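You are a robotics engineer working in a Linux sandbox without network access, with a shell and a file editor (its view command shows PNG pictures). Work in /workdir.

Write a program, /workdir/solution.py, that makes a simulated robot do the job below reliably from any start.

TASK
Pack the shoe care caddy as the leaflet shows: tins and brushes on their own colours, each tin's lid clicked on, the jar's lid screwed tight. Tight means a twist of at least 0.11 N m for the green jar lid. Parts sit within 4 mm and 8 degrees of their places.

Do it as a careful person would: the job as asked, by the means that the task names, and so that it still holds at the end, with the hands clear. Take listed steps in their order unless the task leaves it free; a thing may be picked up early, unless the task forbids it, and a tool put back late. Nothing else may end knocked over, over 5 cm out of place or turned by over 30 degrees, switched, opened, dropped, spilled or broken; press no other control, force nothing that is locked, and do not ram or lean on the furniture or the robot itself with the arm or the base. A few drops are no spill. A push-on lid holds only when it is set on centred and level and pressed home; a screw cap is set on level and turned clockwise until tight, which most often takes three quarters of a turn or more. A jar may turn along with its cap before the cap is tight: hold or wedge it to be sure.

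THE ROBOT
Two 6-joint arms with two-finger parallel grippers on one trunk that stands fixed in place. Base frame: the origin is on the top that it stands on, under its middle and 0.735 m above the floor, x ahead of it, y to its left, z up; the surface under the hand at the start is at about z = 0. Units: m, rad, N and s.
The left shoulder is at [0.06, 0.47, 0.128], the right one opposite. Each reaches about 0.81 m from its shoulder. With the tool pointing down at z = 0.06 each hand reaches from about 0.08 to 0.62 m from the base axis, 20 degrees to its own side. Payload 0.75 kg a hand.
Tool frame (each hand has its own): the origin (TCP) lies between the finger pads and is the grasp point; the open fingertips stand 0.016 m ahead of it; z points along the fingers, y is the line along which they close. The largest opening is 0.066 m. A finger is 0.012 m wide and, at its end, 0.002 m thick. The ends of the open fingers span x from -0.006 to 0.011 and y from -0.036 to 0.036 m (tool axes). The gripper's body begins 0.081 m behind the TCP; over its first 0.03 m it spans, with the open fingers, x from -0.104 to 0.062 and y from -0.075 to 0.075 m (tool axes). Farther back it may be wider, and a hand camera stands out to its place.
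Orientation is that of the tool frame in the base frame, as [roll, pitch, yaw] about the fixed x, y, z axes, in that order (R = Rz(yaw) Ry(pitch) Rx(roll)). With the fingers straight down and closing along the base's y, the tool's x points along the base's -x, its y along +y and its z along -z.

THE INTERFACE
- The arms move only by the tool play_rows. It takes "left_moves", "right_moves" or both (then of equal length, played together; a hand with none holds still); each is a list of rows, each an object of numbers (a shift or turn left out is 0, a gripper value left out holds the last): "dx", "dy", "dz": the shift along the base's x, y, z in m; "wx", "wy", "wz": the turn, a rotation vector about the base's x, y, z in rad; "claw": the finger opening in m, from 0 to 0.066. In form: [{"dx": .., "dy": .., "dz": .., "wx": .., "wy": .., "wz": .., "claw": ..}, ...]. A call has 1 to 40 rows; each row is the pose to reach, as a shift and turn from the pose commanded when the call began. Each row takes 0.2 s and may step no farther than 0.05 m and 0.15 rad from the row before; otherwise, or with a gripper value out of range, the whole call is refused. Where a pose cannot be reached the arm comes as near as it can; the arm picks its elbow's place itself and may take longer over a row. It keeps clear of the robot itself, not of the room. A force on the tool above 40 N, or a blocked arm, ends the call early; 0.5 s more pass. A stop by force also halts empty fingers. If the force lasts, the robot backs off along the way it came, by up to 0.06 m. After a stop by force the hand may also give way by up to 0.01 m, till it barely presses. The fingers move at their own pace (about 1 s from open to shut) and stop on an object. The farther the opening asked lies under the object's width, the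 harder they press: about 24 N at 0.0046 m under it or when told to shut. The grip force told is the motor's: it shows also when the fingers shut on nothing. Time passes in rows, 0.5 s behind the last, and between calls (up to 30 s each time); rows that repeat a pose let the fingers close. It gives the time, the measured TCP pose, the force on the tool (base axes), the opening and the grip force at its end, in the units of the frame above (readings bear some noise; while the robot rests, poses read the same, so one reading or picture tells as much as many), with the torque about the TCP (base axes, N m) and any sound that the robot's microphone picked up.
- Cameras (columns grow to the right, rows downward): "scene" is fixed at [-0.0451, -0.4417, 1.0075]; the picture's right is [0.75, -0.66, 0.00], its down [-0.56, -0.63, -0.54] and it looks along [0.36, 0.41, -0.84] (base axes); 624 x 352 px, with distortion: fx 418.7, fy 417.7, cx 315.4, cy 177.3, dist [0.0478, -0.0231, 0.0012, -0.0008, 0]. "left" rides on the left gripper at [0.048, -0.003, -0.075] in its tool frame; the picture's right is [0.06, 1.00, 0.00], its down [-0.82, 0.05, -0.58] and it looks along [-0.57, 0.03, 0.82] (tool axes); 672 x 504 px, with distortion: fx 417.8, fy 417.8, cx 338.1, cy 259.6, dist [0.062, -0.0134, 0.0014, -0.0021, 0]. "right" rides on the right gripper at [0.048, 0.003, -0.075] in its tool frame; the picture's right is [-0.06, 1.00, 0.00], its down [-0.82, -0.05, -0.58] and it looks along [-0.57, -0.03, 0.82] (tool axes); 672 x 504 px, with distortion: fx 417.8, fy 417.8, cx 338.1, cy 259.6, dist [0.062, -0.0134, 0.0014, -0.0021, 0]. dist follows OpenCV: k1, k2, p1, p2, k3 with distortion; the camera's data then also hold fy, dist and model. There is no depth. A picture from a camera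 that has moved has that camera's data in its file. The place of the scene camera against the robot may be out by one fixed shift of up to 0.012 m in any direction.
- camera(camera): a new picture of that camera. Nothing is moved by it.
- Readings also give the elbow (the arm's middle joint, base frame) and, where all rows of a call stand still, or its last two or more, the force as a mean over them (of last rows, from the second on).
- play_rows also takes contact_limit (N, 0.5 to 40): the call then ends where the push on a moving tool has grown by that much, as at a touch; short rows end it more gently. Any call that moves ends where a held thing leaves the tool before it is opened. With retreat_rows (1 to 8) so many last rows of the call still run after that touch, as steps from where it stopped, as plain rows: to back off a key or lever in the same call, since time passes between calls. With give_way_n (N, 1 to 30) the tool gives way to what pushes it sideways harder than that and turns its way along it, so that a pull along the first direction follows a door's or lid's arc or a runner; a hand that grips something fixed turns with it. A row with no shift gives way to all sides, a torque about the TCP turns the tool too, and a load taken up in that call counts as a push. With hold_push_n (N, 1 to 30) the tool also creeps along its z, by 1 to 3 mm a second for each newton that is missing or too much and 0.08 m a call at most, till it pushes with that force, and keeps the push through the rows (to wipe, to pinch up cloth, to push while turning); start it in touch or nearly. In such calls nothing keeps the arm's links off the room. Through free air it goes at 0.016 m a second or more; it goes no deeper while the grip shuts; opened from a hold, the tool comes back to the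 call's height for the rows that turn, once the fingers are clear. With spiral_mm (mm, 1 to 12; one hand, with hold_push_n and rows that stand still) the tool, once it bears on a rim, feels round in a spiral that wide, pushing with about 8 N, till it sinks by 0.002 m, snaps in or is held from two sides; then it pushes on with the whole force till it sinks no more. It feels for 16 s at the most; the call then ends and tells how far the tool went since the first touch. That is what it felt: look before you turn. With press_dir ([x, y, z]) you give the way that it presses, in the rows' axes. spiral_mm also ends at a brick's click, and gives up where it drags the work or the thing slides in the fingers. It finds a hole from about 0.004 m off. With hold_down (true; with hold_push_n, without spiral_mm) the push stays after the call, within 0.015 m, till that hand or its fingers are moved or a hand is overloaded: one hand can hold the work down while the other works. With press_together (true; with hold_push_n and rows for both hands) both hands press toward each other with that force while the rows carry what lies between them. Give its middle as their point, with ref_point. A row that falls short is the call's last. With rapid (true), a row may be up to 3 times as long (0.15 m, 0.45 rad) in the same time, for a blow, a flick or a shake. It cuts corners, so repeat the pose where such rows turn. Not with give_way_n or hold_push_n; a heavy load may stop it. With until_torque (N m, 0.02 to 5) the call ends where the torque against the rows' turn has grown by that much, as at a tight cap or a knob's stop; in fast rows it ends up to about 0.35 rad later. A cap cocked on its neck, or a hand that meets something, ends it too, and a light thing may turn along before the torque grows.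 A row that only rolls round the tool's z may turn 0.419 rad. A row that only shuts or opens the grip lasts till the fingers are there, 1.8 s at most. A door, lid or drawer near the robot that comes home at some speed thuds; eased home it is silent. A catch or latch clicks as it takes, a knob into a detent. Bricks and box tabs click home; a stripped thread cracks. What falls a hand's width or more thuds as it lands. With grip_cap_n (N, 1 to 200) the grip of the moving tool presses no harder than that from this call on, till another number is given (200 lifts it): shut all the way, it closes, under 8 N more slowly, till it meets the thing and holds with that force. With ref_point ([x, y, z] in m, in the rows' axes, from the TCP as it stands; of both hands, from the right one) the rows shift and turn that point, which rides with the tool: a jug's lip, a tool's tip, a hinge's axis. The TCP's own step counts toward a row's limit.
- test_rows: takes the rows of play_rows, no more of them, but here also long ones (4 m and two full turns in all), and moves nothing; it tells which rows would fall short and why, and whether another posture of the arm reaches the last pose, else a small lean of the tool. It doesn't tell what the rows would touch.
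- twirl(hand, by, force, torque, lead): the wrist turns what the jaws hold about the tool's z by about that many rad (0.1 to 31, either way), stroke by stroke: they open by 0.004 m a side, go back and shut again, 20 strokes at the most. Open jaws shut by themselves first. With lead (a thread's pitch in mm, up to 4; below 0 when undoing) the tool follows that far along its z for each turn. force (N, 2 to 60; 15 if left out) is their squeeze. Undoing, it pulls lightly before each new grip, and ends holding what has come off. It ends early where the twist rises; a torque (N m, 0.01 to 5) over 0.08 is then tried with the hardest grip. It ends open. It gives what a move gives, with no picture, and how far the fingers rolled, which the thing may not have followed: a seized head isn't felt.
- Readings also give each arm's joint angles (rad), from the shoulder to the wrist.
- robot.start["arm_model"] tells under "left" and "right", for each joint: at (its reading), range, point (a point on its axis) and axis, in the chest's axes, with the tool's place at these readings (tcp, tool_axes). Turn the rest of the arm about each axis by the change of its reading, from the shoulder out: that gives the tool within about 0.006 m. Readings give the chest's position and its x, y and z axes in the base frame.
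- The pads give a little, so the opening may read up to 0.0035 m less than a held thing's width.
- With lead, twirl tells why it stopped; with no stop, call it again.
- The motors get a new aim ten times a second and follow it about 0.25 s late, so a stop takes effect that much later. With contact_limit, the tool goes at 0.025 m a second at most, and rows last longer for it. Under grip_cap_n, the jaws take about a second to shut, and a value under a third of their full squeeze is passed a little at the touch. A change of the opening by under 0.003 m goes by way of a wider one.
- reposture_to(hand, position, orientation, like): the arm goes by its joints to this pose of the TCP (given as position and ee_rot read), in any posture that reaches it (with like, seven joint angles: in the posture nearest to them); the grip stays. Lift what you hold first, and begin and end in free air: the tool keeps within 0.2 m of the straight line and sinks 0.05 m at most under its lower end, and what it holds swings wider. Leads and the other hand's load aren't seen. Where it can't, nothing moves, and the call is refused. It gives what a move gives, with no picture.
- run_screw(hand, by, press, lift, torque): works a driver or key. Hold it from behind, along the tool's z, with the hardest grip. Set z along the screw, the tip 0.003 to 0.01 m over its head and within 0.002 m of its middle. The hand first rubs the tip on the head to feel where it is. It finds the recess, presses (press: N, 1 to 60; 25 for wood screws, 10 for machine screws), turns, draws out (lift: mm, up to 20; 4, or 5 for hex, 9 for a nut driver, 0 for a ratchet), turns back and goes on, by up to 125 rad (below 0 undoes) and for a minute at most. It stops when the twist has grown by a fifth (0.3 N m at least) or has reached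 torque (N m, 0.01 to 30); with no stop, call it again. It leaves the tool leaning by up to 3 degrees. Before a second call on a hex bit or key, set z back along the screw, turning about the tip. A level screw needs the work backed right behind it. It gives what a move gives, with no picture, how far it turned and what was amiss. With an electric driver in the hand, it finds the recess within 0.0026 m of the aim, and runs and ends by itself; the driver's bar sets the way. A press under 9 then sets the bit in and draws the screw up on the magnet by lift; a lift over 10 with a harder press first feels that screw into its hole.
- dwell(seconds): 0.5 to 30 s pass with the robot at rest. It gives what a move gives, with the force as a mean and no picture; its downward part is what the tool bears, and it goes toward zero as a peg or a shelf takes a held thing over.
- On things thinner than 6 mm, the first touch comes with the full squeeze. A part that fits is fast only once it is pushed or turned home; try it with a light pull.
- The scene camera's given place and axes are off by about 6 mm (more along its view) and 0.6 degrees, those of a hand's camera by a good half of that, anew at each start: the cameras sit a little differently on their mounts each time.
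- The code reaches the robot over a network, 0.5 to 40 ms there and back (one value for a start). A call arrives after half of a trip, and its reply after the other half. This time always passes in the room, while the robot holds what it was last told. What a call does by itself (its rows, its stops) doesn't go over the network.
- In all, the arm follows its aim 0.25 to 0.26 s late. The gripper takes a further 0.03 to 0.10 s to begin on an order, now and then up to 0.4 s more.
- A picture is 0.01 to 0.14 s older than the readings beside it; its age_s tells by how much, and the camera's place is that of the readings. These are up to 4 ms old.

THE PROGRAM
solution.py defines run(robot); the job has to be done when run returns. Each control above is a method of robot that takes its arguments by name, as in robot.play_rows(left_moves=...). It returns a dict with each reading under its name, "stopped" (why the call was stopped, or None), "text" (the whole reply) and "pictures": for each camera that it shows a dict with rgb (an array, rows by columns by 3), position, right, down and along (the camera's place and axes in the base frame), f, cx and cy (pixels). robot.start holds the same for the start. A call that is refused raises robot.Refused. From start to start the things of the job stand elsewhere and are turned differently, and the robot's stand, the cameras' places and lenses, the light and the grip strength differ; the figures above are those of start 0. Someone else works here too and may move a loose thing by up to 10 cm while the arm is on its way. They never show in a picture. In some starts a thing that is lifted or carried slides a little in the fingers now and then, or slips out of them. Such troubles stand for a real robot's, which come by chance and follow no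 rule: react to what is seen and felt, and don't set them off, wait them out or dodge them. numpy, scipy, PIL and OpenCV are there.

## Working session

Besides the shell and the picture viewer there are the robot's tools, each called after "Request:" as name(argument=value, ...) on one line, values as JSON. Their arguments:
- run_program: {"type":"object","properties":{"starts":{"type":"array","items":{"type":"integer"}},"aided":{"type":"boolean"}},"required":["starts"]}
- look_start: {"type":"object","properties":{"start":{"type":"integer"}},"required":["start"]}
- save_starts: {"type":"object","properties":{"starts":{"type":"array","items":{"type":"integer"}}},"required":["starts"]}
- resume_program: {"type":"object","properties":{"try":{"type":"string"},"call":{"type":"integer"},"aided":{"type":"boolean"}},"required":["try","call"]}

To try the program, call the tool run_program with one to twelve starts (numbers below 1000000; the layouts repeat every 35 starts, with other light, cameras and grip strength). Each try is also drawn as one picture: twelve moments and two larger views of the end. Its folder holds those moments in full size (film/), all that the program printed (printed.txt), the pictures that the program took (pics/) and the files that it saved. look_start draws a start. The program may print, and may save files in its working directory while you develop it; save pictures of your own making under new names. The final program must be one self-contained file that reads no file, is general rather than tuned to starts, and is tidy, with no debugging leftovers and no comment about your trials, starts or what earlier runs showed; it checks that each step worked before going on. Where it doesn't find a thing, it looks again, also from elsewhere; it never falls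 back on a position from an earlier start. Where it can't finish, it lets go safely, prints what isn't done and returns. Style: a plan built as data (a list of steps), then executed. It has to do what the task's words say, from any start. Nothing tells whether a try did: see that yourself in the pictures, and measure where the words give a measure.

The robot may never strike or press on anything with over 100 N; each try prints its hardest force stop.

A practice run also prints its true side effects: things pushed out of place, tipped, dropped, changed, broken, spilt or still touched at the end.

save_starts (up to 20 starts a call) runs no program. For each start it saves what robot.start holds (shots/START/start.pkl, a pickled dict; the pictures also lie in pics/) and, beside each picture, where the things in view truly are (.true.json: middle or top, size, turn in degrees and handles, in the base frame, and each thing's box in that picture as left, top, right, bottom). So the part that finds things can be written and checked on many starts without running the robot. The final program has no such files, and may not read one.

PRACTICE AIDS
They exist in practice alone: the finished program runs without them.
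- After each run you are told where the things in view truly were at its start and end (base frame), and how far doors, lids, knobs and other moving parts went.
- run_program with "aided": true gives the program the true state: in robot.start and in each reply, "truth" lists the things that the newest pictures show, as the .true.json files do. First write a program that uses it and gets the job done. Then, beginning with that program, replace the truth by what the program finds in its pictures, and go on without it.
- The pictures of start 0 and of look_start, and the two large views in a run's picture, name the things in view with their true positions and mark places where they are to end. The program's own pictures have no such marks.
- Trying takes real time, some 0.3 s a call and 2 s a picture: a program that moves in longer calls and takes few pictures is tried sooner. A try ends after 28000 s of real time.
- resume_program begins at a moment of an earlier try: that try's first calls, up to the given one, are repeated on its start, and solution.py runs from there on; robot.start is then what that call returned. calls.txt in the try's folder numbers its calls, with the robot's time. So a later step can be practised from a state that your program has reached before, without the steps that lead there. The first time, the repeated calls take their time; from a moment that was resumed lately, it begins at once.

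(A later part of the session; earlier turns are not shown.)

```bash
cd /workdir && cat src/h_pack.py
```

```text
# ---------------------------------------------------------------- handling things

LIFT, HOVER, ENTRY = 0.045, 0.006, 0.005
RELAY_COST = 0.9
THREAD = 4.5 * MM
SEATED = spread([MM, MM, 1.5 * MM], 0.02)


def squared(kind, frame):
    """A round thing's pose, turned about its own axis till its y is level."""
    if kind.turns < ROUND or frame[2, 2] > 0.999:
        return frame
    return frame @ pose(axes=about(Z, np.arctan2(frame[2, 1], frame[2, 0])))


def misfit(thing, frame, goal):
    """The shift of a thing's foot and the turn that would bring it to its goal, or to the nearest twin of that."""
    twists = twist_between(frame, goal @ thing.kind.twins)
    twist = twists[size(twists[:, 3:]).argmin()]
    if thing.kind.turns == ROUND:
        twist[3:] -= (twist[3:] @ goal[:3, 2]) * goal[:3, 2]
    return twist


def likeliest(knocks):
    """Where a pocket most likely is, given where a thing met its rim, and how that tilted it in the fingers."""
    offsets = np.mgrid[-3:3.1:0.25, -3:3.1:0.25, 0:1].reshape(3, -1).T * MM
    chance = np.exp(-(size(offsets) / (1.6 * MM)) ** 2)
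    for place, tilt in knocks:
        away = offsets - place * [1, 1, 0]
        chance *= 1 - 0.6 * np.exp(-(size(away) / (0.8 * MM)) ** 2)
        if size(tilt) > 0.015:
            chance *= 1 + 0.7 * np.tanh(away @ unit(np.cross(tilt, Z)) / MM)
    return offsets[chance.argmax()]


def edge_on(thing, hold):
    """Whether the camera of a hand that holds a thing so would see no more than its edge."""
    return np.ptp(thing.shape.corners @ hold[:3, 1]) < 0.012


def resting(views, thing, others):
    """Fits a standing thing in close views. Where that fits as well, it is taken to sit at home or to rest level."""
    shape, frame = thing.shape, thing.frame
    free = follow_up(views, shape, frame, spread([3 * MM, 3 * MM, 1.5 * MM], [0.04, 0.04, 0.06]),
                     spread([0.012, 0.012, 0.002], [0.06, 0.06, 0.15]), others, carry(frame, shape.middle[None])[0])
    miss, change = misfit(thing, free.frame, thing.home), twist_between(frame, free.frame)
    if size(miss[:3]) < 0.018 and size(miss[3:]) < 0.3:
        rests = [(nudge(free.frame, miss), SEATED), (nudge(frame, misfit(thing, frame, thing.home) * [1, 1, 0, 1, 1, 1]), SEATED)]
    else:
        rests = [(frame, LEVEL), (nudge(frame, change * [1, 1, 0, 0, 0, 1]), LEVEL), (laid_flat(thing.kind, free.frame), LEVEL)]
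    free.merit -= 0.07
    return max([Sighting(views, shape, *rest, others, CLOSE) for rest in rests] + [free],
               key=lambda sighting: sighting.merit)


class Handler(Cell):
    """Plans how a thing gets to its place, takes it and sets it down."""

    def costs(self, arm, thing, frames, lift, grips, widths):
        """What it costs to take or leave a thing at each pose by each grip, and the tool's best pose for that."""
        tools = frames[:, None, None] @ thing.kind.twins[:, None] @ grips
        lean = np.arccos(np.clip(-tools[..., 2, 2], -1, 1))
        roll = np.abs(tools[..., 2, 1])
        cost = np.where((lean < 1.65) & (roll < (0.45 if thing.kind.turns == ROUND else 0.9)), lean ** 2, np.inf)
        for width in np.unique(widths):
            pick = np.isfinite(cost) & (widths == width)
            if not pick.any():
                continue
            q = arm.solve(np.stack([tools[pick], shifted(tools[pick], lift * Z), tools[pick] @ pose(-STANDOFF * Z)], 1))
            extra = np.where(np.ptp(q, axis=1).max(1) < 0.9, strain(arm, q).max(1), np.inf)
            able = np.isfinite(extra)
            if able.any():
                gaps = self.gaps(arm, q[able].reshape(-1, 6), hand_balls(width), thing, parked=True)
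                gaps = gaps.reshape(able.sum(), 3, -1).min(1)
                extra[able] += np.where(gaps.min(1) > 0, 0.5 * (np.maximum(1 - gaps / 0.016, 0) ** 2).sum(1), np.inf)
            cost[pick] += extra
        for failed in (tool for owner, tool in self.shunned if owner is arm):
            cost += 1.5 * np.exp(-size(twist_between(failed, tools) / np.repeat([0.025, 0.4], 3)) ** 2)
        return cost.min(1), np.take_along_axis(tools, cost.argmin(1)[:, None, :, None, None], 1)[:, 0]

    def spots(self, thing, near, rests=None, count=9):
        """Poses in which a thing may be put down for a while: on clear, level ground between the arms or near by."""
        shape, kind = thing.shape, thing.kind
        places = np.mgrid[-0.27:0.2:0.015, -0.48:0.48:0.02, 0:1].reshape(3, -1).T
        places[:, 2] = floor_at(places)
        bodies = self.furniture()[1:] + self.standing(thing)
        room = np.min([other.height(carry(inverse(frame), places + height * Z))
                       for other, frame in bodies if other is not CADDY for height in (0.005, 0.025)]
                      + [part.height(places * [1, 1, 0] + 0.028 * Z) for part in CADDY.solids[1:]], 0)
        brink = np.abs(np.maximum(MAT.corners.min(0) - places, places - MAT.corners.max(0))[:, :2].max(1))
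        frames = []
        for rest in rests or kind.rests[kind.rests[:, 2, 2] > -0.5][kind is HORN:]:
            body = (shape.corners - shape.middle) @ rest.T
            span, foot = (size(part[:, :2]).max() for part in (body, body[body[:, 2] < body[:, 2].min() + 3 * MM]))
            cost = np.where((room > span + 0.01) & (brink > foot + 0.006), -4 * np.minimum(room - span, 0.06), np.inf)
            cost += np.minimum(np.abs(places[:, 1]), 0.1 + size(places - near) / 2) + np.abs(places[:, 0] + 0.17) / 3
            yaws = max(12 // kind.turns, 1) if rest[2, 2] > 0.999 else 12
            axes = about(Z, np.arange(yaws) * 30 * DEG) @ rest
            for _ in range(count if yaws < 12 else count // 2):
                if np.isfinite(cost.min()):
                    place = places[cost.argmin()]
                    frames += list(pose(place - body[:, 2].min() * Z - axes @ shape.middle, axes))
                    cost[size(places - place) < 0.06] = np.inf
        return np.array(frames).reshape(-1, 4, 4)

    def first_leg(self, thing, aside=False):
        """The start of the cheapest way home, direct or with stops: arm, width, the tool's pose, and the stop if any."""
        kind = thing.kind

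        def both(frames, lift, room=TAKING):
            parts = [self.costs(arm, thing, frames, lift, kind.grips, gape(kind.widths, room)) for arm in self.arms]
            return np.hstack([cost + kind.costs for cost, _ in parts]), np.hstack([tools for _, tools in parts])

        (take,), (tools,) = both(thing.frame[None], LIFT)
        (leave,), _ = both(thing.entry[None], thing.depth + 0.012, LEAVING)
        direct = leave + (np.inf if aside else 0)
        total, stop = take + direct, [None] * len(take)
        spots = self.spots(thing, at(thing.frame)) if total.min() > RELAY_COST + 0.4 else []
        spots = spots[size(at(spots) - at(thing.frame)) > 0.1] if aside else spots
        if len(spots):
            stay = both(spots, LIFT)[0]
            onward = leave
            for _ in range(3):
                via = stay + (stay + onward).min(1, keepdims=True) + RELAY_COST
                onward = np.minimum(leave, via.min(0))
            onward = np.minimum(direct, via.min(0))
            total = take + onward
            stop = [None if direct[grip] <= onward[grip] else spots[via[:, grip].argmin()] for grip in range(len(take))]
        if np.isinf(total.min()) and kind.topple is not None and thing.frame[2, 2] < 0.5:
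            spots = shifted(self.spots(thing, at(thing.frame), [kind.topple]), 8 * MM * Z)
            if len(spots):
                stay = both(spots, LIFT, LEAVING)[0]
                total, stop = take + stay.min(0), spots[stay.argmin(0)]
        grip = total.argmin()
        if not np.isfinite(total[grip]):
            return None
        return self.arms[grip // len(kind.grips)], kind.widths[grip % len(kind.grips)], tools[grip], stop[grip], total[grip]

    def face(self, arm, tool):
        """Brings a hand's camera, if it can, to see the flat side of what a tool at this pose pinches."""
        outward = unit(at(tool) - arm.model.base)
        x, y, _ = outward + tool[:3, 1] * np.sign(tool[:3, 1] @ outward)
        return self.visit(arm, at(tool) - 0.04 * Z, 0.23, np.arctan2(y, x) / DEG, 45)

    def looks(self, arm, thing):
        """Views of a thing by this arm and, if that is out to watch, by the other."""
        return [self.look(each, thing) for each in (arm, self.other(arm)) if each is arm or not each.parked]

    def refit(self, arm, thing):
        """Looks at a standing thing from close by and corrects its pose; gives it up if it is not there."""
        seen = resting(self.looks(arm, thing), thing, self.screens(thing))
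        note('refit', thing, seen, thing.frame)
        moved = size(at(seen.frame) - at(thing.frame)) > 4 * MM
        if seen.share < (0.7 if seen.odds < -0.5 else 0.55 if moved else 0.35):
            thing.lose()
        else:
            thing.frame = seen.frame

    def refit_held(self, arm):
        """Looks at the held thing and corrects how it sits in the fingers; returns its pose."""
        thing = arm.held
        if not arm.gripping:
            raise Trouble(thing.name + ' is not in the fingers')
        views, tool = self.looks(arm, thing), arm.tool()
        axes, slide = np.kron(np.eye(2), axes_of(tool)), max(6 * MM, 0.2 * thing.shape.reach)
        doubt, wide = (axes @ spread([shift, 0.5 * MM, shift], [0.02, turn, 0.02]) @ axes.T
                       for shift, turn in ((2 * MM, 0.08), (slide, 0.25)))
        seen = follow_up(views, thing.shape, tool @ arm.grip, doubt, wide, self.screens(), carry(tool, PAD[None])[0])
        note('held', thing, seen, tool @ arm.grip)
        arm.grip = inverse(tool) @ seen.frame
        return seen.frame

    def approach(self, arm, thing, tool, opening):
        """Brings the tool to a pose at a thing, as corrected by a last look; returns the corrected pose."""
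        hold = inverse(thing.frame) @ tool
        self.tried, arm.sounds = [(arm, tool)], ''
        self.park(self.other(arm))
        aside = edge_on(thing, hold) and self.face(arm, tool)
        if not aside:
            self.travel(arm, arm.solve(tool @ pose(-STANDOFF * Z)), opening)
        self.refit(arm, thing)
        change = np.ones(6) if thing.frame is None else misfit(thing, tool @ inverse(hold), thing.frame)
        if size(change[:3]) > 0.012 or size(change[3:]) > 0.2:
            self.tried = []
            thing.lose()
            raise Trouble(thing.name + ' is not where it was')
        tool = nudge(tool @ inverse(hold), change) @ hold
        if aside:
            self.travel(arm, arm.solve(tool @ pose(-STANDOFF * Z)), opening)
        self.glide(arm, tool @ pose(-0.016 * Z))
        landing = Landing(arm, -0.016 * tool[:3, 2])
        for _ in range(4):
            landing.go(tool)
            if size(at(tool) - at(arm.tool())) < 2 * MM:
                break
            landing.ended_at(arm.tool())
        note('at grip', twist_between(tool, arm.tool()) * 1e3)
        if size(at(tool) - at(arm.tool())) > 4 * MM:
            raise Trouble('the hand does not get to the ' + thing.name)
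        return tool

    def take(self, arm, thing, width, tool):
        hold = inverse(thing.frame) @ tool
        tool = self.approach(arm, thing, tool, gape(width, TAKING))
        if np.ptp(carry(thing.frame, thing.shape.corners)[:, 2]) < 9 * MM:
            self.glide(arm, shifted(arm.tool(), -5 * MM * Z), 2 * MM, touching=True)
        arm.claw(0, grip_cap_n=200)
        slip = twist_between(tool, arm.tool())
        closing = tool[:3, 1]
        centred = nudge(tool, np.r_[(slip[:3] @ closing) * closing, slip[3:] - (slip[3:] @ closing) * closing])
        arm.held, arm.width, arm.grip = thing, width, inverse(arm.tool()) @ centred @ inverse(hold)
        thing.lose()
        note('closed', arm.opening * 1e3, width * 1e3, arm.reply[arm.side + '_grip_force'])
        if not arm.gripping:
            raise Trouble(thing.name + ' is not in the fingers')
        self.glide(arm, shifted(arm.tool(), LIFT * Z))

    def lower(self, arm, landing, goal, height, touching):
        """Brings the held thing down to this height over its goal; returns what is then seen to be amiss."""
        frame, hold = arm.tool() @ arm.grip, inverse(arm.grip)
        aim = nudge(frame, misfit(arm.held, frame, shifted(goal, height * Z)))
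        landing.go(aim @ hold)
        if touching:
            self.touched()
        miss = misfit(arm.held, self.refit_held(arm), goal)
        error = twist_between(aim, arm.tool() @ inverse(hold)) * ([1, 1, 0, 0, 0, 1] if touching else 1)
        landing.ended_at(nudge(aim, error) @ hold)
        note('  lower', height * 1e3, 'miss', miss * 1e3, 'arm', error[:3] * 1e3)
        return miss

    def sink(self, arm, goal, miss):
        """Lowers the held thing to its goal, a short way at a time, as long as it follows; returns the way left."""
        left = -miss[2]
        for step in range(4):
            if left < 1.2 * MM or 'snap' in arm.sounds:
                break
            self.glide(arm, shifted(arm.tool(), -min(left + 2 * MM, 0.015) * Z), 3 * MM, touching=True)
            self.touched()
            before, left = left, -misfit(arm.held, self.refit_held(arm), goal)[2]
            note('  down', misfit(arm.held, arm.tool() @ arm.grip, goal) * 1e3)
            if step and before - left < 2 * MM:
                break
        return left

    def leaving(self, arm, frames, depth):
        """What it costs to leave the held thing at each pose, and the tool's pose there."""
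        width = gape(np.array([arm.width]), LEAVING)
        cost, tools = self.costs(arm, arm.held, shifted(frames, 2.5 * MM * Z), depth + 0.01, inverse(arm.grip)[None], width)
        return cost[:, 0], tools[:, 0]

    def bring(self, arm, goal, depth):
        """Carries the held thing to above its goal, anew if it has slid in the fingers."""
        for _ in range(3):
            (cost,), (tool,) = self.leaving(arm, goal[None], depth)
            if not np.isfinite(cost):
                raise Trouble('the grip does not suit the place')
            self.tried, grip = self.tried[:1] + [(arm, tool)], arm.grip
            self.travel(arm, arm.solve(shifted(tool, (depth + 0.022) * Z)))
            if edge_on(arm.held, inverse(grip)) and self.other(arm).parked:
                self.face(self.other(arm), tool)
            self.refit_held(arm)
            if size(twist_between(grip, arm.grip)[3:]) < 0.15:
                return

    def set_down(self, arm, goal):
        """Sets the held thing on the floor or at home; where it meets a rim there, it tries beside."""
        thing = arm.held
        depth = thing.depth * (size(at(goal) - at(thing.entry)) < MM)
        self.bring(arm, goal, depth)
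        first_grip = arm.grip
        landing, miss, knocks, arm.sounds = Landing(arm, 0.016 * Z), np.ones(6), [], ''
        for _ in range(16):
            offset = likeliest(knocks)
            for _ in range(3):
                if size(miss[:2]) < 3.5 * MM and size(miss[3:]) < 0.05:
                    break
                miss = self.lower(arm, landing, goal, depth + HOVER, False)
            grip = arm.grip
            miss = self.lower(arm, landing, shifted(goal, offset), max(depth - ENTRY, -1.5 * MM), True)
            miss[:3] -= offset
            if -miss[2] < depth - 1.5 * MM or not depth:
                if self.sink(arm, goal, miss) < max(3 * MM, depth - 0.012) or not depth:
                    return
            if 'snap' in arm.sounds:
                return
            knocks.append((-miss[:3], axes_of(arm.tool()) @ twist_between(grip, arm.grip)[3:]))
            miss = misfit(thing, arm.tool() @ arm.grip, goal)
            if size(twist_between(first_grip, arm.grip)[3:]) > 0.3:
                break
        raise Trouble(thing.name + ' does not go in')

    def let_go(self, arm):
        thing = arm.held
        thing.frame, arm.held = arm.tool() @ arm.grip, None
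        arm.claw(gape(arm.width, LEAVING))
        self.withdraw(arm, thing)

    def put_away(self, arm):
        """Puts the held thing down wherever its grip allows; at worst in a pose that it will not keep, or from a height."""
        thing = arm.held
        self.glide(arm, shifted(arm.tool(), (thing.depth + 0.015) * Z))
        self.refit_held(arm)
        self.park(self.other(arm))
        askew = [tool_axes() @ axes_of(arm.grip)]
        for rests, height in ((None, 0), (None, 0.005), (askew, 0), (askew, 0.01), (askew, 0.025)):
            spots = shifted(self.spots(thing, at(arm.tool()), rests), height * Z)
            cost = self.leaving(arm, spots, 0)[0]
            if np.isfinite(cost).any():
                self.set_down(arm, spots[cost.argmin()])
                return self.let_go(arm)
        raise Trouble('no room for the ' + thing.name)

    def withdraw(self, arm, thing):
        """Backs off a thing and sees how it stands; a lid that was heard to snap is home."""
        self.glide(arm, arm.tool() @ pose(-STANDOFF * Z))
        if thing.under is not None and 'snap' in arm.sounds:
            thing.frame, thing.packed, thing.fast = thing.home, True, True
        else:
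            self.refit(arm, thing)

    def at_home(self, thing):
        miss = misfit(thing, thing.frame, thing.home)
        sunk = THREAD if thing.kind is JAR_LID else 0
        return size(miss[:2]) < 4 * MM and -3.5 * MM < miss[2] < 3.5 * MM + sunk and size(miss[3:]) < 6 * DEG
```

```bash
cd /workdir && cat src/g_cell.py && cat src/b_arm.py
```

```text
# ---------------------------------------------------------------- the work cell

# Sights for the right hand, mirrored for the left: x and y of the aim (mm), distance (m), heading and tilt (degrees).
SURVEY = [(0, 0, 0.38, 20, 30), (0, 0, 0.33, 90, 30), (0, -80, 0.3, -20, 25), (0, -50, 0.3, 50, 50),
          (-120, -100, 0.3, 130, 25), (0, -200, 0.36, -70, 25), (130, -50, 0.3, 60, 25), (-110, -400, 0.37, 0, 10),
          (170, -400, 0.36, 0, 25), (-90, -420, 0.36, -115, 30), (-200, -120, 0.34, 40, 5), (120, -370, 0.33, -60, 20)]
SWEEP = [(x, y, 0.28, heading, 20) for x, heading in ((-280, 120), (-120, -90), (60, -40), (240, 0))
         for y in (-70, -260, -450) if x < 200 or y < -100]


class Cell:
    """The two arms, what is known of the room around them, and moving and looking in it."""

    def __init__(self, robot):
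        self.robot = robot
        self.arms = [Arm(robot, side) for side in ('left', 'right')]
        self.things = parts_list()
        self.tried, self.shunned, self.landmark = [], [], CADDY

    def other(self, arm):
        return self.arms[arm is self.arms[0]]

    def furniture(self):
        feet = [arm.model.base * [1, 1, 0] for arm in self.arms]
        return [(shape, np.eye(4)) for shape in (TABLE, WALLS, LEAFLET, CADDY)] \
            + [(POLE, pose(np.mean(feet, 0) - 0.06 * X))] + [(PEDESTAL, pose(foot)) for foot in feet]

    def standing(self, without=None):
        return [(thing.shape, thing.frame) for thing in self.things if thing.frame is not None and thing is not without]

    def screens(self, without=None):
        """What may hide a thing."""
        return [(LEAFLET, np.eye(4)), (CADDY, pose(-0.5 * MM * Z))] + self.standing(without)

    def missing(self):
        return [thing for thing in self.things if thing.frame is None and all(arm.held is not thing for arm in self.arms)]

    def fog(self):
        """The layer in which a loose thing may stand where it is not known to."""
        held = [arm.held for arm in self.arms]
        tops = [thing.shape.high[2] for thing in self.things[1:] if not thing.packed and thing not in held]
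        return FOG, pose((max(tops, default=0) + MAT_TOP) * Z)

    # ------------------------------------------------------------ moving

    def gaps(self, arm, q, hand, without=None, extra=(), parked=False):
        """Room left at each posture: to each body, to the other arm and to the robot's guard."""
        centres, radii = body_balls(arm, q, hand)
        other = self.other(arm)
        other_centres, other_radii = body_balls(other, other.rest if parked else other.q, hand_balls(WIDE))
        return np.c_[gaps_to(self.furniture() + self.standing(without) + list(extra), centres, radii),
                     gap_between(centres, radii, other_centres[0], other_radii), guard_gap(q, hand)]

    def escape(self, arm, q, hand, dice):
        """Short steps from a posture that gain room first and height next, picked from random ones."""
        way = [q]
        for _ in range(9):
            steps = way[-1] + 0.02 * unit(dice.normal(size=(150, 6))) / LEVERS
            merit = 4 * self.gaps(arm, steps, hand).min(1) + at(arm.tool(steps))[:, 2] - 0.02 * strain(arm, steps)
            way.append(steps[merit.argmax()])
        return way

    def route(self, arm, goal, hand):
        """A clear way by the joints to a posture: up, across above the fog, and down; None if there is none."""
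        start, dice = arm.q, np.random.default_rng(0)
        needed = np.minimum(self.gaps(arm, [start, goal], hand) - 2 * MM, 0.02)

        def clear(path):
            past = np.minimum(stride(path[:, None], np.array([start, goal])), 0.1)
            least = (needed + 0.15 * np.maximum(past - 0.02, 0)[..., None]).min(1)
            return (self.gaps(arm, path, hand) >= np.minimum(least, margin)).all()

        def ways_out(q):
            tool = arm.tool(q)
            ways = [[q], [q, q - [0, 0.2, 0, 0, 0, 0]], [q, q - [0, 0.3, 0.25, 0, 0, 0]]]
            ways += [[q, *arm.line(tool, shifted(tool, rise * Z), 0.05)] for rise in (0.03, 0.06, 0.1, 0.15)]
            if margin < 0.018:
                way = self.escape(arm, q, hand, dice)
                ways += [way[:3], way[:5], way[:7], way]
            ways += [way + [end] for way in ways[::2] for end in (np.r_[q[0], arm.rest[1:]], arm.rest)]
            return [way for way in ways if np.isfinite(strain(arm, np.array(way[1:]).reshape(-1, 6))).all()
                    and clear(through([q] + way, 0.01))]

        for margin in (0.018, 0.015, 0.01, 0.005):
            ups, downs = ways_out(start), ways_out(goal)
            pairs = sorted(((up, down[::-1]) for up in ups for down in downs),
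                           key=lambda pair: stride(np.vstack(pair)[1:], np.vstack(pair)[:-1]).sum())
            for up, down in pairs:
                across = through([up[-1], down[0]], 0.012)
                above = len(across) < 4 or gaps_to([self.fog()], *body_balls(arm, across, hand)).min() > 0.01
                if above and clear(across):
                    return through(up + down, 0.03)
        return None

    def hand(self, arm, opening=None):
        """Balls round the gripper and what it holds."""
        hand, thing = hand_balls(arm.opening if opening is None else opening), arm.held
        if thing is None:
            return hand
        points = carry(arm.grip, thing.shape.edges[::len(thing.shape.edges) // 80 + 1, :3])
        return np.vstack([hand, np.c_[points, np.full(len(points), MM)]])

    def travel(self, arm, goal, claw=None):
        path = self.route(arm, goal, self.hand(arm, max(claw or 0, arm.opening))) if np.isfinite(goal).all() else None
        if path is None:
            raise Trouble('no clear way')
        arm.drift = np.eye(4)
        stopped = arm.follow(path, claw=claw)
        if stopped:
            raise Trouble(stopped)

    def glide(self, arm, tool, step=6 * MM, **options):
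        """Moves the tool along a straight line, as far as the arm reaches."""
        path = arm.line(arm.tool(), tool, step)
        path = path[np.logical_and.accumulate(np.isfinite(path).all(1))]
        stopped = len(path) and arm.follow(path, **options)
        if stopped:
            raise Trouble(stopped)

    def park(self, arm):
        if not arm.parked:
            self.travel(arm, arm.rest)

    # ------------------------------------------------------------ looking

    def vantage(self, arm, target, distance, heading, tilt):
        """A free posture from which the hand camera sees the target about as wished; None if there is none."""
        grid = np.mgrid[-9:9, -2:3, -1:3].reshape(3, -1).T
        headings, tilts = (heading + 20 * grid[:, 0]) * DEG, (tilt + 10 * grid[:, 1]) * DEG
        ray = axes_of(arm.model.mount) @ unit([0, -0.12, 1])
        axes = tool_axes(headings, tilts - np.arctan2(-ray[0], ray[2]))
        offsets = at(arm.model.mount) + np.outer(distance + 0.04 * grid[:, 2], ray)
        q = arm.solve(pose(target - np.einsum('nij,nj->ni', axes, offsets), axes))
        cost = strain(arm, q) + grid ** 2 @ [0.25, 0.3, 0.3]
        order = np.argsort(cost)[:max(np.isfinite(cost).sum(), 1)]
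        extra = [self.fog()] if self.missing() else []
        free = order[self.gaps(arm, np.nan_to_num(q[order]), hand_balls(WIDE), extra=extra).min(1) > 0.02]
        return q[free[0]] if len(free) and np.isfinite(cost[free[0]]) else None

    def snap(self, arm):
        """Takes a picture, and learns from the caddy in it where the camera is."""
        picture = arm.ask('camera', camera=arm.side)['pictures'][arm.side]
        expected, doubt = arm.model.expect(arm.q)
        view = View(picture, expected)
        tool = expected @ inverse(arm.model.mount)
        other = self.other(arm)
        view.block(fingers(tool, arm.opening) + (fingers(other.tool(), other.opening) if other.held else []))
        if arm.gain is None:
            arm.gain = view.first_gain()
        view.read_colours(arm.gain)
        slopes = view.slopes(np.tile(view.rays(view.centre) * 0.3 + at(expected), (2, 1)), np.eye(2), at(expected))
        blur = np.sqrt(np.trace(slopes @ doubt @ slopes.T))
        others = self.standing() + ([(arm.held.shape, tool @ arm.grip)] if arm.held else [])
        coarse = blur > 4 and self.landmark is CADDY
        for attempt in range(4 if coarse else 1):
            frame = np.eye(4)
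            if coarse:
                frame = climb(lambda frames: colour_match(view, CADDY, frames, 1500)[0], frame, doubt * (1 + attempt),
                              at(expected), 12, 200)[1]
            frame, known, share = fit_edges([view], self.landmark, frame, 2 * doubt + spread(0.4 * MM, 0.002), others,
                                            at(expected), (12, 8, 8, 5, 3, 2, 2)[int(blur < 2):])
            if share > (0.75 if coarse else 0.6):
                view.eye = inverse(frame) @ expected
                arm.model.learn(arm.q, view.eye, known)
                break
        view.arm, view.share = arm, share
        arm.drift = view.eye @ inverse(arm.model.expect(arm.q)[0])
        return view

    def touched(self):
        """A touch may slide the caddy on its mat, so from now on the mat is no guide to it."""
        self.landmark = BARE_CADDY
        for arm in self.arms:
            arm.model.loosen()

    def look(self, arm, without=None):
        """A view with all known things but one entered; those that have plainly left their place are given up."""
        view = self.snap(arm)
        searching = not (arm.held or without)
        view.furnish(self.furniture(), searching)
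        known = [thing for thing in self.things if thing.frame is not None and thing is not without]
        for thing in sorted(known, key=lambda thing: size(at(thing.frame) - at(view.eye))):
            odds, cells = colour_odds(view, thing.shape, thing.frame)
            if searching and not thing.packed and cells > 1.5e5 * thing.shape.reach ** 2 and odds < -0.8 * cells:
                thing.lose()
            else:
                view.expect(thing.shape, thing.frame)
        return view

    def visit(self, arm, *sight):
        """Takes a hand's camera to a sight (target, distance, heading, tilt); returns whether that could be done."""
        q = self.vantage(arm, *sight)
        if q is None or self.route(arm, q, hand_balls(WIDE)) is None:
            return False
        self.travel(arm, q, WIDE)
        return True

    def inspect(self, sights):
        """Views from these sights, each led by its arm, as far as they can be had."""
        views = []
        for arm, *sight in sights:
            self.park(self.other(arm))
            if self.visit(arm, *sight):
                views.append(self.look(arm))
        return views

    def tour(self, sights):
        return self.inspect([(arm, np.array([x, y * side, 30]) * MM, distance, heading * side, tilt)
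                             for arm, side in zip(self.arms, (-1, 1)) for x, y, distance, heading, tilt in sights])

    def around(self, place, distance, turns):
        """Views of a place from several sides, by the nearer arm."""
        arm = min(self.arms, key=lambda arm: size(place - arm.model.base))
        heading = np.arctan2(*(place - arm.model.base)[1::-1]) / DEG
        return self.inspect([(arm, place, distance, heading + turn, 25) for turn in turns])

    def survey(self):
        """Gets to know both arms and their cameras' colours, and takes first views of the whole table."""
        views = self.tour(SURVEY)
        for arm in self.arms:
            own = [view for view in views if view.arm is arm]
            if len(arm.model.sights) < 4:
                raise Trouble('the caddy is not in sight')
            arm.gain = matched_gain(own)
            for view in own:
                view.read_colours(arm.gain)
                view.furnish(self.furniture(), True)
        return views

    def recognise(self, views, least, count):
        """Enters the missing things that the views bear out; returns the best doubtful sighting of each kind."""
        found = [(sighting, kind) for kind in dict.fromkeys(thing.kind for thing in self.missing())
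                 for sighting in sightings(views, kind, self.screens(), count)]
        found += [(sighting, thing.kind) for thing in self.missing() if thing.last_seen is not None
                  for frame in (thing.last_seen, thing.home)[:1 + (size(at(thing.last_seen) - at(thing.home)) > 5 * MM)]
                  for sighting in sightings_near(views, thing.shape, frame, self.screens())]
        doubtful = {}
        for sighting, kind in sorted(found, key=lambda entry: -entry[0].merit):
            thing = next((thing for thing in self.missing() if thing.kind is kind), None)
            odds = sum(colour_odds(view, kind.shape, sighting.frame)[0] for view in sighting.views)
            if thing is None or odds < 0.6 * sighting.odds * sighting.cells:
                continue
            if sighting.merit < least:
                doubtful.setdefault(kind, sighting)
                continue
            thing.frame = sighting.frame
            for view in views:
                view.expect(thing.shape, thing.frame)
        return [sighting for kind, sighting in doubtful.items() if any(thing.kind is kind for thing in self.missing())]

    def locate(self, wanted, views=()):
        """Looks for missing things: where they last were, then all over the table, closer at each hint."""
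        views = list(views)
        hints = [thing.last_seen for thing in wanted if thing.frame is None and thing.last_seen is not None]
        tours = [lambda: [view for hint in hints for view in self.around(at(hint) * [1, 1, 0], 0.3, (-50, 50))],
                 lambda: self.tour(SWEEP), lambda: self.tour(SURVEY)]
        for tour in tours:
            if all(thing.frame is not None for thing in wanted):
                return
            views += tour()
            self.recognise(views, 1.05, 3)
            for sighting in self.recognise(views, 0.9, 4):
                if sighting.merit > 0.4:
                    views += self.around(at(sighting.frame), 0.24, (-60, 40))
            self.recognise(views, 0.75, 6)
# ---------------------------------------------------------------- arms

UPPER_ARM = np.array([0.06, 0.0, 0.3])
FOREARM, HAND = 0.3, 0.2
FLANGE = np.array([[0.0, 0.0, 1.0], [0.0, 1.0, 0.0], [-1.0, 0.0, 0.0]])
REAL_JOINTS = [0, 1, 3, 4, 5, 6]
COUNT = 0.00154
STIFFNESS = np.array([90.0, 300.0, 250.0, 80.0, 45.0, 12.0])
RUN_UP = np.array([8, 14, 12, 8, 8, 8]) * 1e-3
LEVERS = np.array([0.5, 0.5, 0.4, 0.22, 0.22, 0.12])
WIDE = 0.066
CADDY_GUESS = np.array([0.33, 0.0, 0.0])


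class Trouble(Exception):
    """A step did not go as meant; it may be tried anew."""


def chain(q):
    """Tool pose, elbow and wrist, all measured from the shoulder."""
    q = np.asarray(q)
    upper = about(Z, q[..., 0]) @ about(Y, q[..., 1])
    fore = upper @ about(Y, q[..., 2] - np.pi / 2)
    hand = fore @ about(X, q[..., 3]) @ about(Y, q[..., 4]) @ about(X, q[..., 5])
    elbow = upper @ UPPER_ARM
    wrist = elbow + FOREARM * fore[..., 0]
    return pose(wrist + HAND * hand[..., 0], hand @ FLANGE), elbow, wrist


def unchain(tool):
    """Elbow-up joint angles for tool poses measured from the shoulder; nan where out of reach."""
    wrist = at(tool) - HAND * tool[..., :3, 2]
    out, far, upper = np.hypot(wrist[..., 0], wrist[..., 1]), size(wrist), size(UPPER_ARM)
    kink = np.arctan2(UPPER_ARM[0], UPPER_ARM[2])
    cosine = (far ** 2 - upper ** 2 - FOREARM ** 2) / (2 * upper * FOREARM)
    bend = np.arccos(np.clip(cosine, -1, 1))
    waist = np.arctan2(wrist[..., 1], wrist[..., 0])
    lean = np.arctan2(out, wrist[..., 2]) - np.arctan2(FOREARM * np.sin(bend), upper + FOREARM * np.cos(bend))
    fore = about(Z, waist) @ about(Y, lean + bend - np.pi / 2)
    m = np.swapaxes(fore, -1, -2) @ axes_of(tool) @ FLANGE.T
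    q = np.stack([waist, lean - kink, bend + kink, np.arctan2(m[..., 1, 0], -m[..., 2, 0]),
                  np.arccos(np.clip(m[..., 0, 0], -1, 1)), np.arctan2(m[..., 0, 1], m[..., 0, 2])], -1)
    return np.where((np.abs(cosine) < 1)[..., None], q, np.nan)


def dead_band(q):
    """How far each motor's aim must lead before its joint slides; the shoulder's grows with its load."""
    return np.array([3.0, 3.0 + 40 * size(chain(q)[2][:2]), 6.0, 2.5, 3.0, 3.0]) * 1e-3


class ArmModel:
    """Where an arm's camera truly is at given joint readings, learnt from every sight of the caddy.

    Unknown are the six joints' zeros, the shoulder's place and the camera's seat on the hand.
    """

    def __init__(self, base, mount):
        self.first_base, self.first_mount, self.sights = base, mount, []
        self.prior = np.diag(np.r_[0.05, 0.03, 0.03, 0.06, 0.05, 0.06, 0.04, 0.04, 0.008,
                                   [0.004] * 3, [0.006] * 3] ** -2.0)
        self.errors, self.settled, self.doubt = np.zeros(15), np.zeros(15), np.linalg.inv(self.prior)

    @property
    def offsets(self):
        return self.errors[:6]

    @property
    def base(self):
        return self.first_base + self.errors[6:9]

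    @property
    def mount(self):
        return nudge(self.first_mount, self.errors[9:])

    def eyes(self, q):
        """For rows of readings: the camera's poses, their slopes by the unknowns, and their scatter."""
        errors = self.errors + np.vstack([np.zeros(15), 1e-5 * np.eye(15)])[:, None]
        eyes = shifted(chain(q + errors[..., :6])[0], self.first_base + errors[..., 6:9]) \
            @ nudge(self.first_mount, errors[..., 9:])
        slopes = np.moveaxis(twist_between(eyes[0], eyes[1:]), 0, -1) / 1e-5
        scatter = slopes[..., :6] @ np.swapaxes(slopes[..., :6], 1, 2) * (0.6 * COUNT) ** 2
        return eyes[0], slopes, scatter + spread(0.2 * MM, 5e-4)

    def expect(self, q):
        """The camera's pose at these readings, and the doubt about it."""
        (eye,), (slopes,), (scatter,) = self.eyes(q[None])
        return eye, slopes @ self.doubt @ slopes.T + scatter

    def learn(self, q, eye, known):
        self.sights.append((q, eye, known))
        q, seen, known = map(np.array, zip(*self.sights))
        for attempt in range(3):
            eyes, slopes, scatter = self.eyes(q)
            misses = twist_between(eyes, seen)
            weights = np.linalg.solve(np.eye(6) + known @ scatter, known)
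            if attempt:
                weights /= 1 + np.einsum('ni,nij,nj->n', misses, weights, misses)[:, None, None] / 20
            self.doubt = np.linalg.inv(self.prior + (np.swapaxes(slopes, 1, 2) @ weights @ slopes).sum(0))
            pull = np.einsum('nia,nij,nj->a', slopes, weights, misses)
            self.errors = self.errors + self.doubt @ (pull - self.prior @ (self.errors - self.settled))

    def loosen(self):
        """Allows for the caddy having slid and turned a little since the last sight of it."""
        slides = np.zeros((3, 15))
        slides[:, 6:9], slides[2, 0] = [0.4 * MM * X, 0.4 * MM * Y, 0.002 * np.cross(Z, self.base)], 0.002
        self.settled, self.sights, self.doubt = self.errors, [], self.doubt + slides.T @ slides
        self.prior = np.linalg.inv(self.doubt)


class Arm:
    """One arm. Angles are the read ones, mirrored for the left arm; poses are true ones, in the caddy's frame.

    The motors' friction gives each joint a dead band. Moves lead the aim by that band and
    then take it back, so that the joint lands on its mark and does not creep afterwards.
    """

    def __init__(self, robot, side):
        model = robot.start['arm_model'][side]
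        self.robot, self.side, self.reply = robot, side, robot.start
        self.mirror = np.array([-1, 1, 1, -1, 1, -1]) if side == 'left' else np.ones(6)
        self.limits = np.sort(np.array(model['range'])[REAL_JOINTS] * self.mirror[:, None], 1)
        self.shoulder = np.add(model['point'][1], robot.start['chest position'])
        self.slack = np.zeros(6)
        self.model = ArmModel(self.shoulder - CADDY_GUESS, self.read_mount())
        self.drift, self.gain = np.eye(4), None
        self.held, self.grip, self.width, self.sounds = None, np.eye(4), 0.0, ''
        self.rest = np.array([0.3, -0.15, 1.45, 0.0, 1.75, 0.0]) * [self.mirror[0], 1, 1, 1, 1, 1]

    def read_mount(self):
        read = pose(self.reply[self.side + '_position'],
                    Rotation.from_euler('xyz', self.reply[self.side + '_ee_rot']).as_matrix())
        return inverse(read) @ picture_pose(self.reply['pictures'][self.side])

    @property
    def q(self):
        return np.array(self.reply[self.side + '_joint angles'])[REAL_JOINTS] * self.mirror

    @property
    def opening(self):
        return self.reply[self.side + '_opening']

    @property
    def parked(self):
        return size((self.q - self.rest) * LEVERS) < 0.03

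    @property
    def gripping(self):
        return max(self.width - 0.006, 0.0005) < self.opening < self.width + 0.005

    def ask(self, control, **arguments):
        try:
            reply = getattr(self.robot, control)(**arguments)
        except self.robot.Refused as refusal:
            raise Trouble(str(refusal))
        self.sounds += str(reply.get('heard') or '')
        return reply

    def tool(self, q=None):
        q = self.q if q is None else q
        return self.drift @ shifted(chain(q + self.model.offsets)[0], self.model.base)

    def solve(self, tool):
        return unchain(shifted(inverse(self.drift) @ tool, -self.model.base)) - self.model.offsets

    def line(self, start, end, step):
        """Joint angles along the straight way between two tool poses."""
        twist = twist_between(start, end)
        count = int(max(size(twist[:3]), 0.15 * size(twist[3:])) / step) + 3
        return self.solve(nudge(start, np.outer(np.arange(1, count + 1) / count, twist)))

    def play(self, aims, claw=None, **options):
        """Sends joint aims as rows, in as many calls as it takes; returns why it stopped, if it did."""
        frames = chain(np.vstack([self.q + self.slack, aims]))[0]
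        rows = [frames[0]]
        for end in frames[1:]:
            start, twist = rows[-1], twist_between(rows[-1], end)
            count = int(max(size(twist[:3]) / 0.045, size(twist[3:]) / 0.14)) + 1
            rows += [nudge(start, twist * (i + 1) / count) for i in range(count)]
        while len(rows) > 1:
            twists = twist_between(rows[0], np.array(rows[1:41]))
            twists = twists[np.maximum.accumulate(size(twists[:, 3:])) < 2.95]
            rows = rows[len(twists):]
            moves = [dict(zip(('dx', 'dy', 'dz', 'wx', 'wy', 'wz'), map(float, twist))) for twist in twists]
            if claw is not None:
                moves = [dict(move, claw=float(claw)) for move in moves]
            self.reply = self.ask('play_rows', **{self.side + '_moves': moves}, **options)
            if self.reply['stopped']:
                return self.reply['stopped']
        return None

    def claw(self, opening, **options):
        self.reply = self.ask('play_rows', **{self.side + '_moves': [{'claw': float(opening)}] * 2}, **options)

    def follow(self, path, touching=False, rest=2, **options):
        """Runs along joint angles. When touching, what is left short stays on the books as a push."""
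        start, path = self.q, np.atleast_2d(path)
        mark, way, aims = start.copy(), np.zeros(6), []
        for q in path:
            moved = np.abs(q - mark) > 0.6 * COUNT
            way, mark = np.where(moved, np.sign(q - mark), way), np.where(moved, q, mark)
            aims.append(q + way * dead_band(q))
        stopped = self.play(aims + [aims[-1]] * rest + [path[-1]], **options)
        left = path[-1] - self.q
        slid = (way != 0) & (np.abs(self.q - start) > COUNT)
        self.slack = np.zeros(6) if stopped else left if touching else np.where(slid, 0, left - way * np.abs(left))
        return stopped

    def press(self, force):
        """Bears straight down with this force (N) by the spring of the joints, then eases off; returns why it stopped."""
        q = self.q
        levers = (at(self.tool(q + 1e-4 * np.eye(6))) - at(self.tool()))[:, 2] / 1e-4
        lead = -levers * force / STIFFNESS - np.sign(levers) * (np.abs(levers) > 0.1) * dead_band(q)
        stopped = self.play(q + np.outer([0.3, 0.5, 0.65, 0.8, 0.9, 1, 1, 1, 1, 0.6, 0.2, 0], lead))
        self.slack = np.zeros(6) if stopped else q - self.q
        return stopped

    def twist(self, sink, torque):
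        """Rolls the hand clockwise, sinking so far per rad. Where the torque rises, it creeps on till it bears that much.

        Returns the torque that it bore at rest, or 0 if the wrist came to its end.
        """
        roll, borne = np.eye(6)[5], 0.0
        angles = np.arange(0.1, self.limits[5, 1] - 0.45 - self.q[5], 0.1)
        path = self.solve(shifted(self.tool(), -sink * np.outer(angles, Z))) + np.outer(angles, roll)
        if self.follow(path, until_torque=0.8 * torque):
            for q in self.q + np.outer(np.arange(0.025, 0.41, 0.025), roll):
                self.follow(q, touching=True)
                borne = -np.dot(self.reply[self.side + '_moment'], chain(self.q)[0][:3, 2])
                note('   creep', self.q[5] * 1e3, q[5] * 1e3, '%.3f' % borne)
                if abs(borne) > torque:
                    break
        return abs(borne)


class Landing:
    """Approaches of one place, each with all joints sliding the same way. The arm's misses there are averaged out."""

    def __init__(self, arm, back):
        self.arm, self.back, self.way, self.aim, self.tries = arm, back, None, None, []

    def go(self, tool):
        arm = self.arm
        goal, top = arm.solve(np.array([tool, shifted(tool, self.back)]))
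        if not np.isfinite(goal + top).all():
            raise Trouble('out of reach')
        if self.way is None:
            self.way = np.where(goal - top > -0.002, 1, -1)
        misses = [aim - arm.solve(reached) for aim, reached in self.tries[-4:]]
        self.aim = goal + sum(misses) / max(len(misses), 1)
        run_up = self.way * np.maximum(np.abs(goal - top), RUN_UP)
        stopped = arm.follow(self.aim - np.outer([1, 1, 0.8, 0.6, 0.48, 0.38, 0.3, 0.22, 0.15, 0.1, 0.05, 0], run_up), True)
        if stopped:
            raise Trouble(stopped)

    def ended_at(self, tool):
        self.tries.append((self.aim, tool))
```

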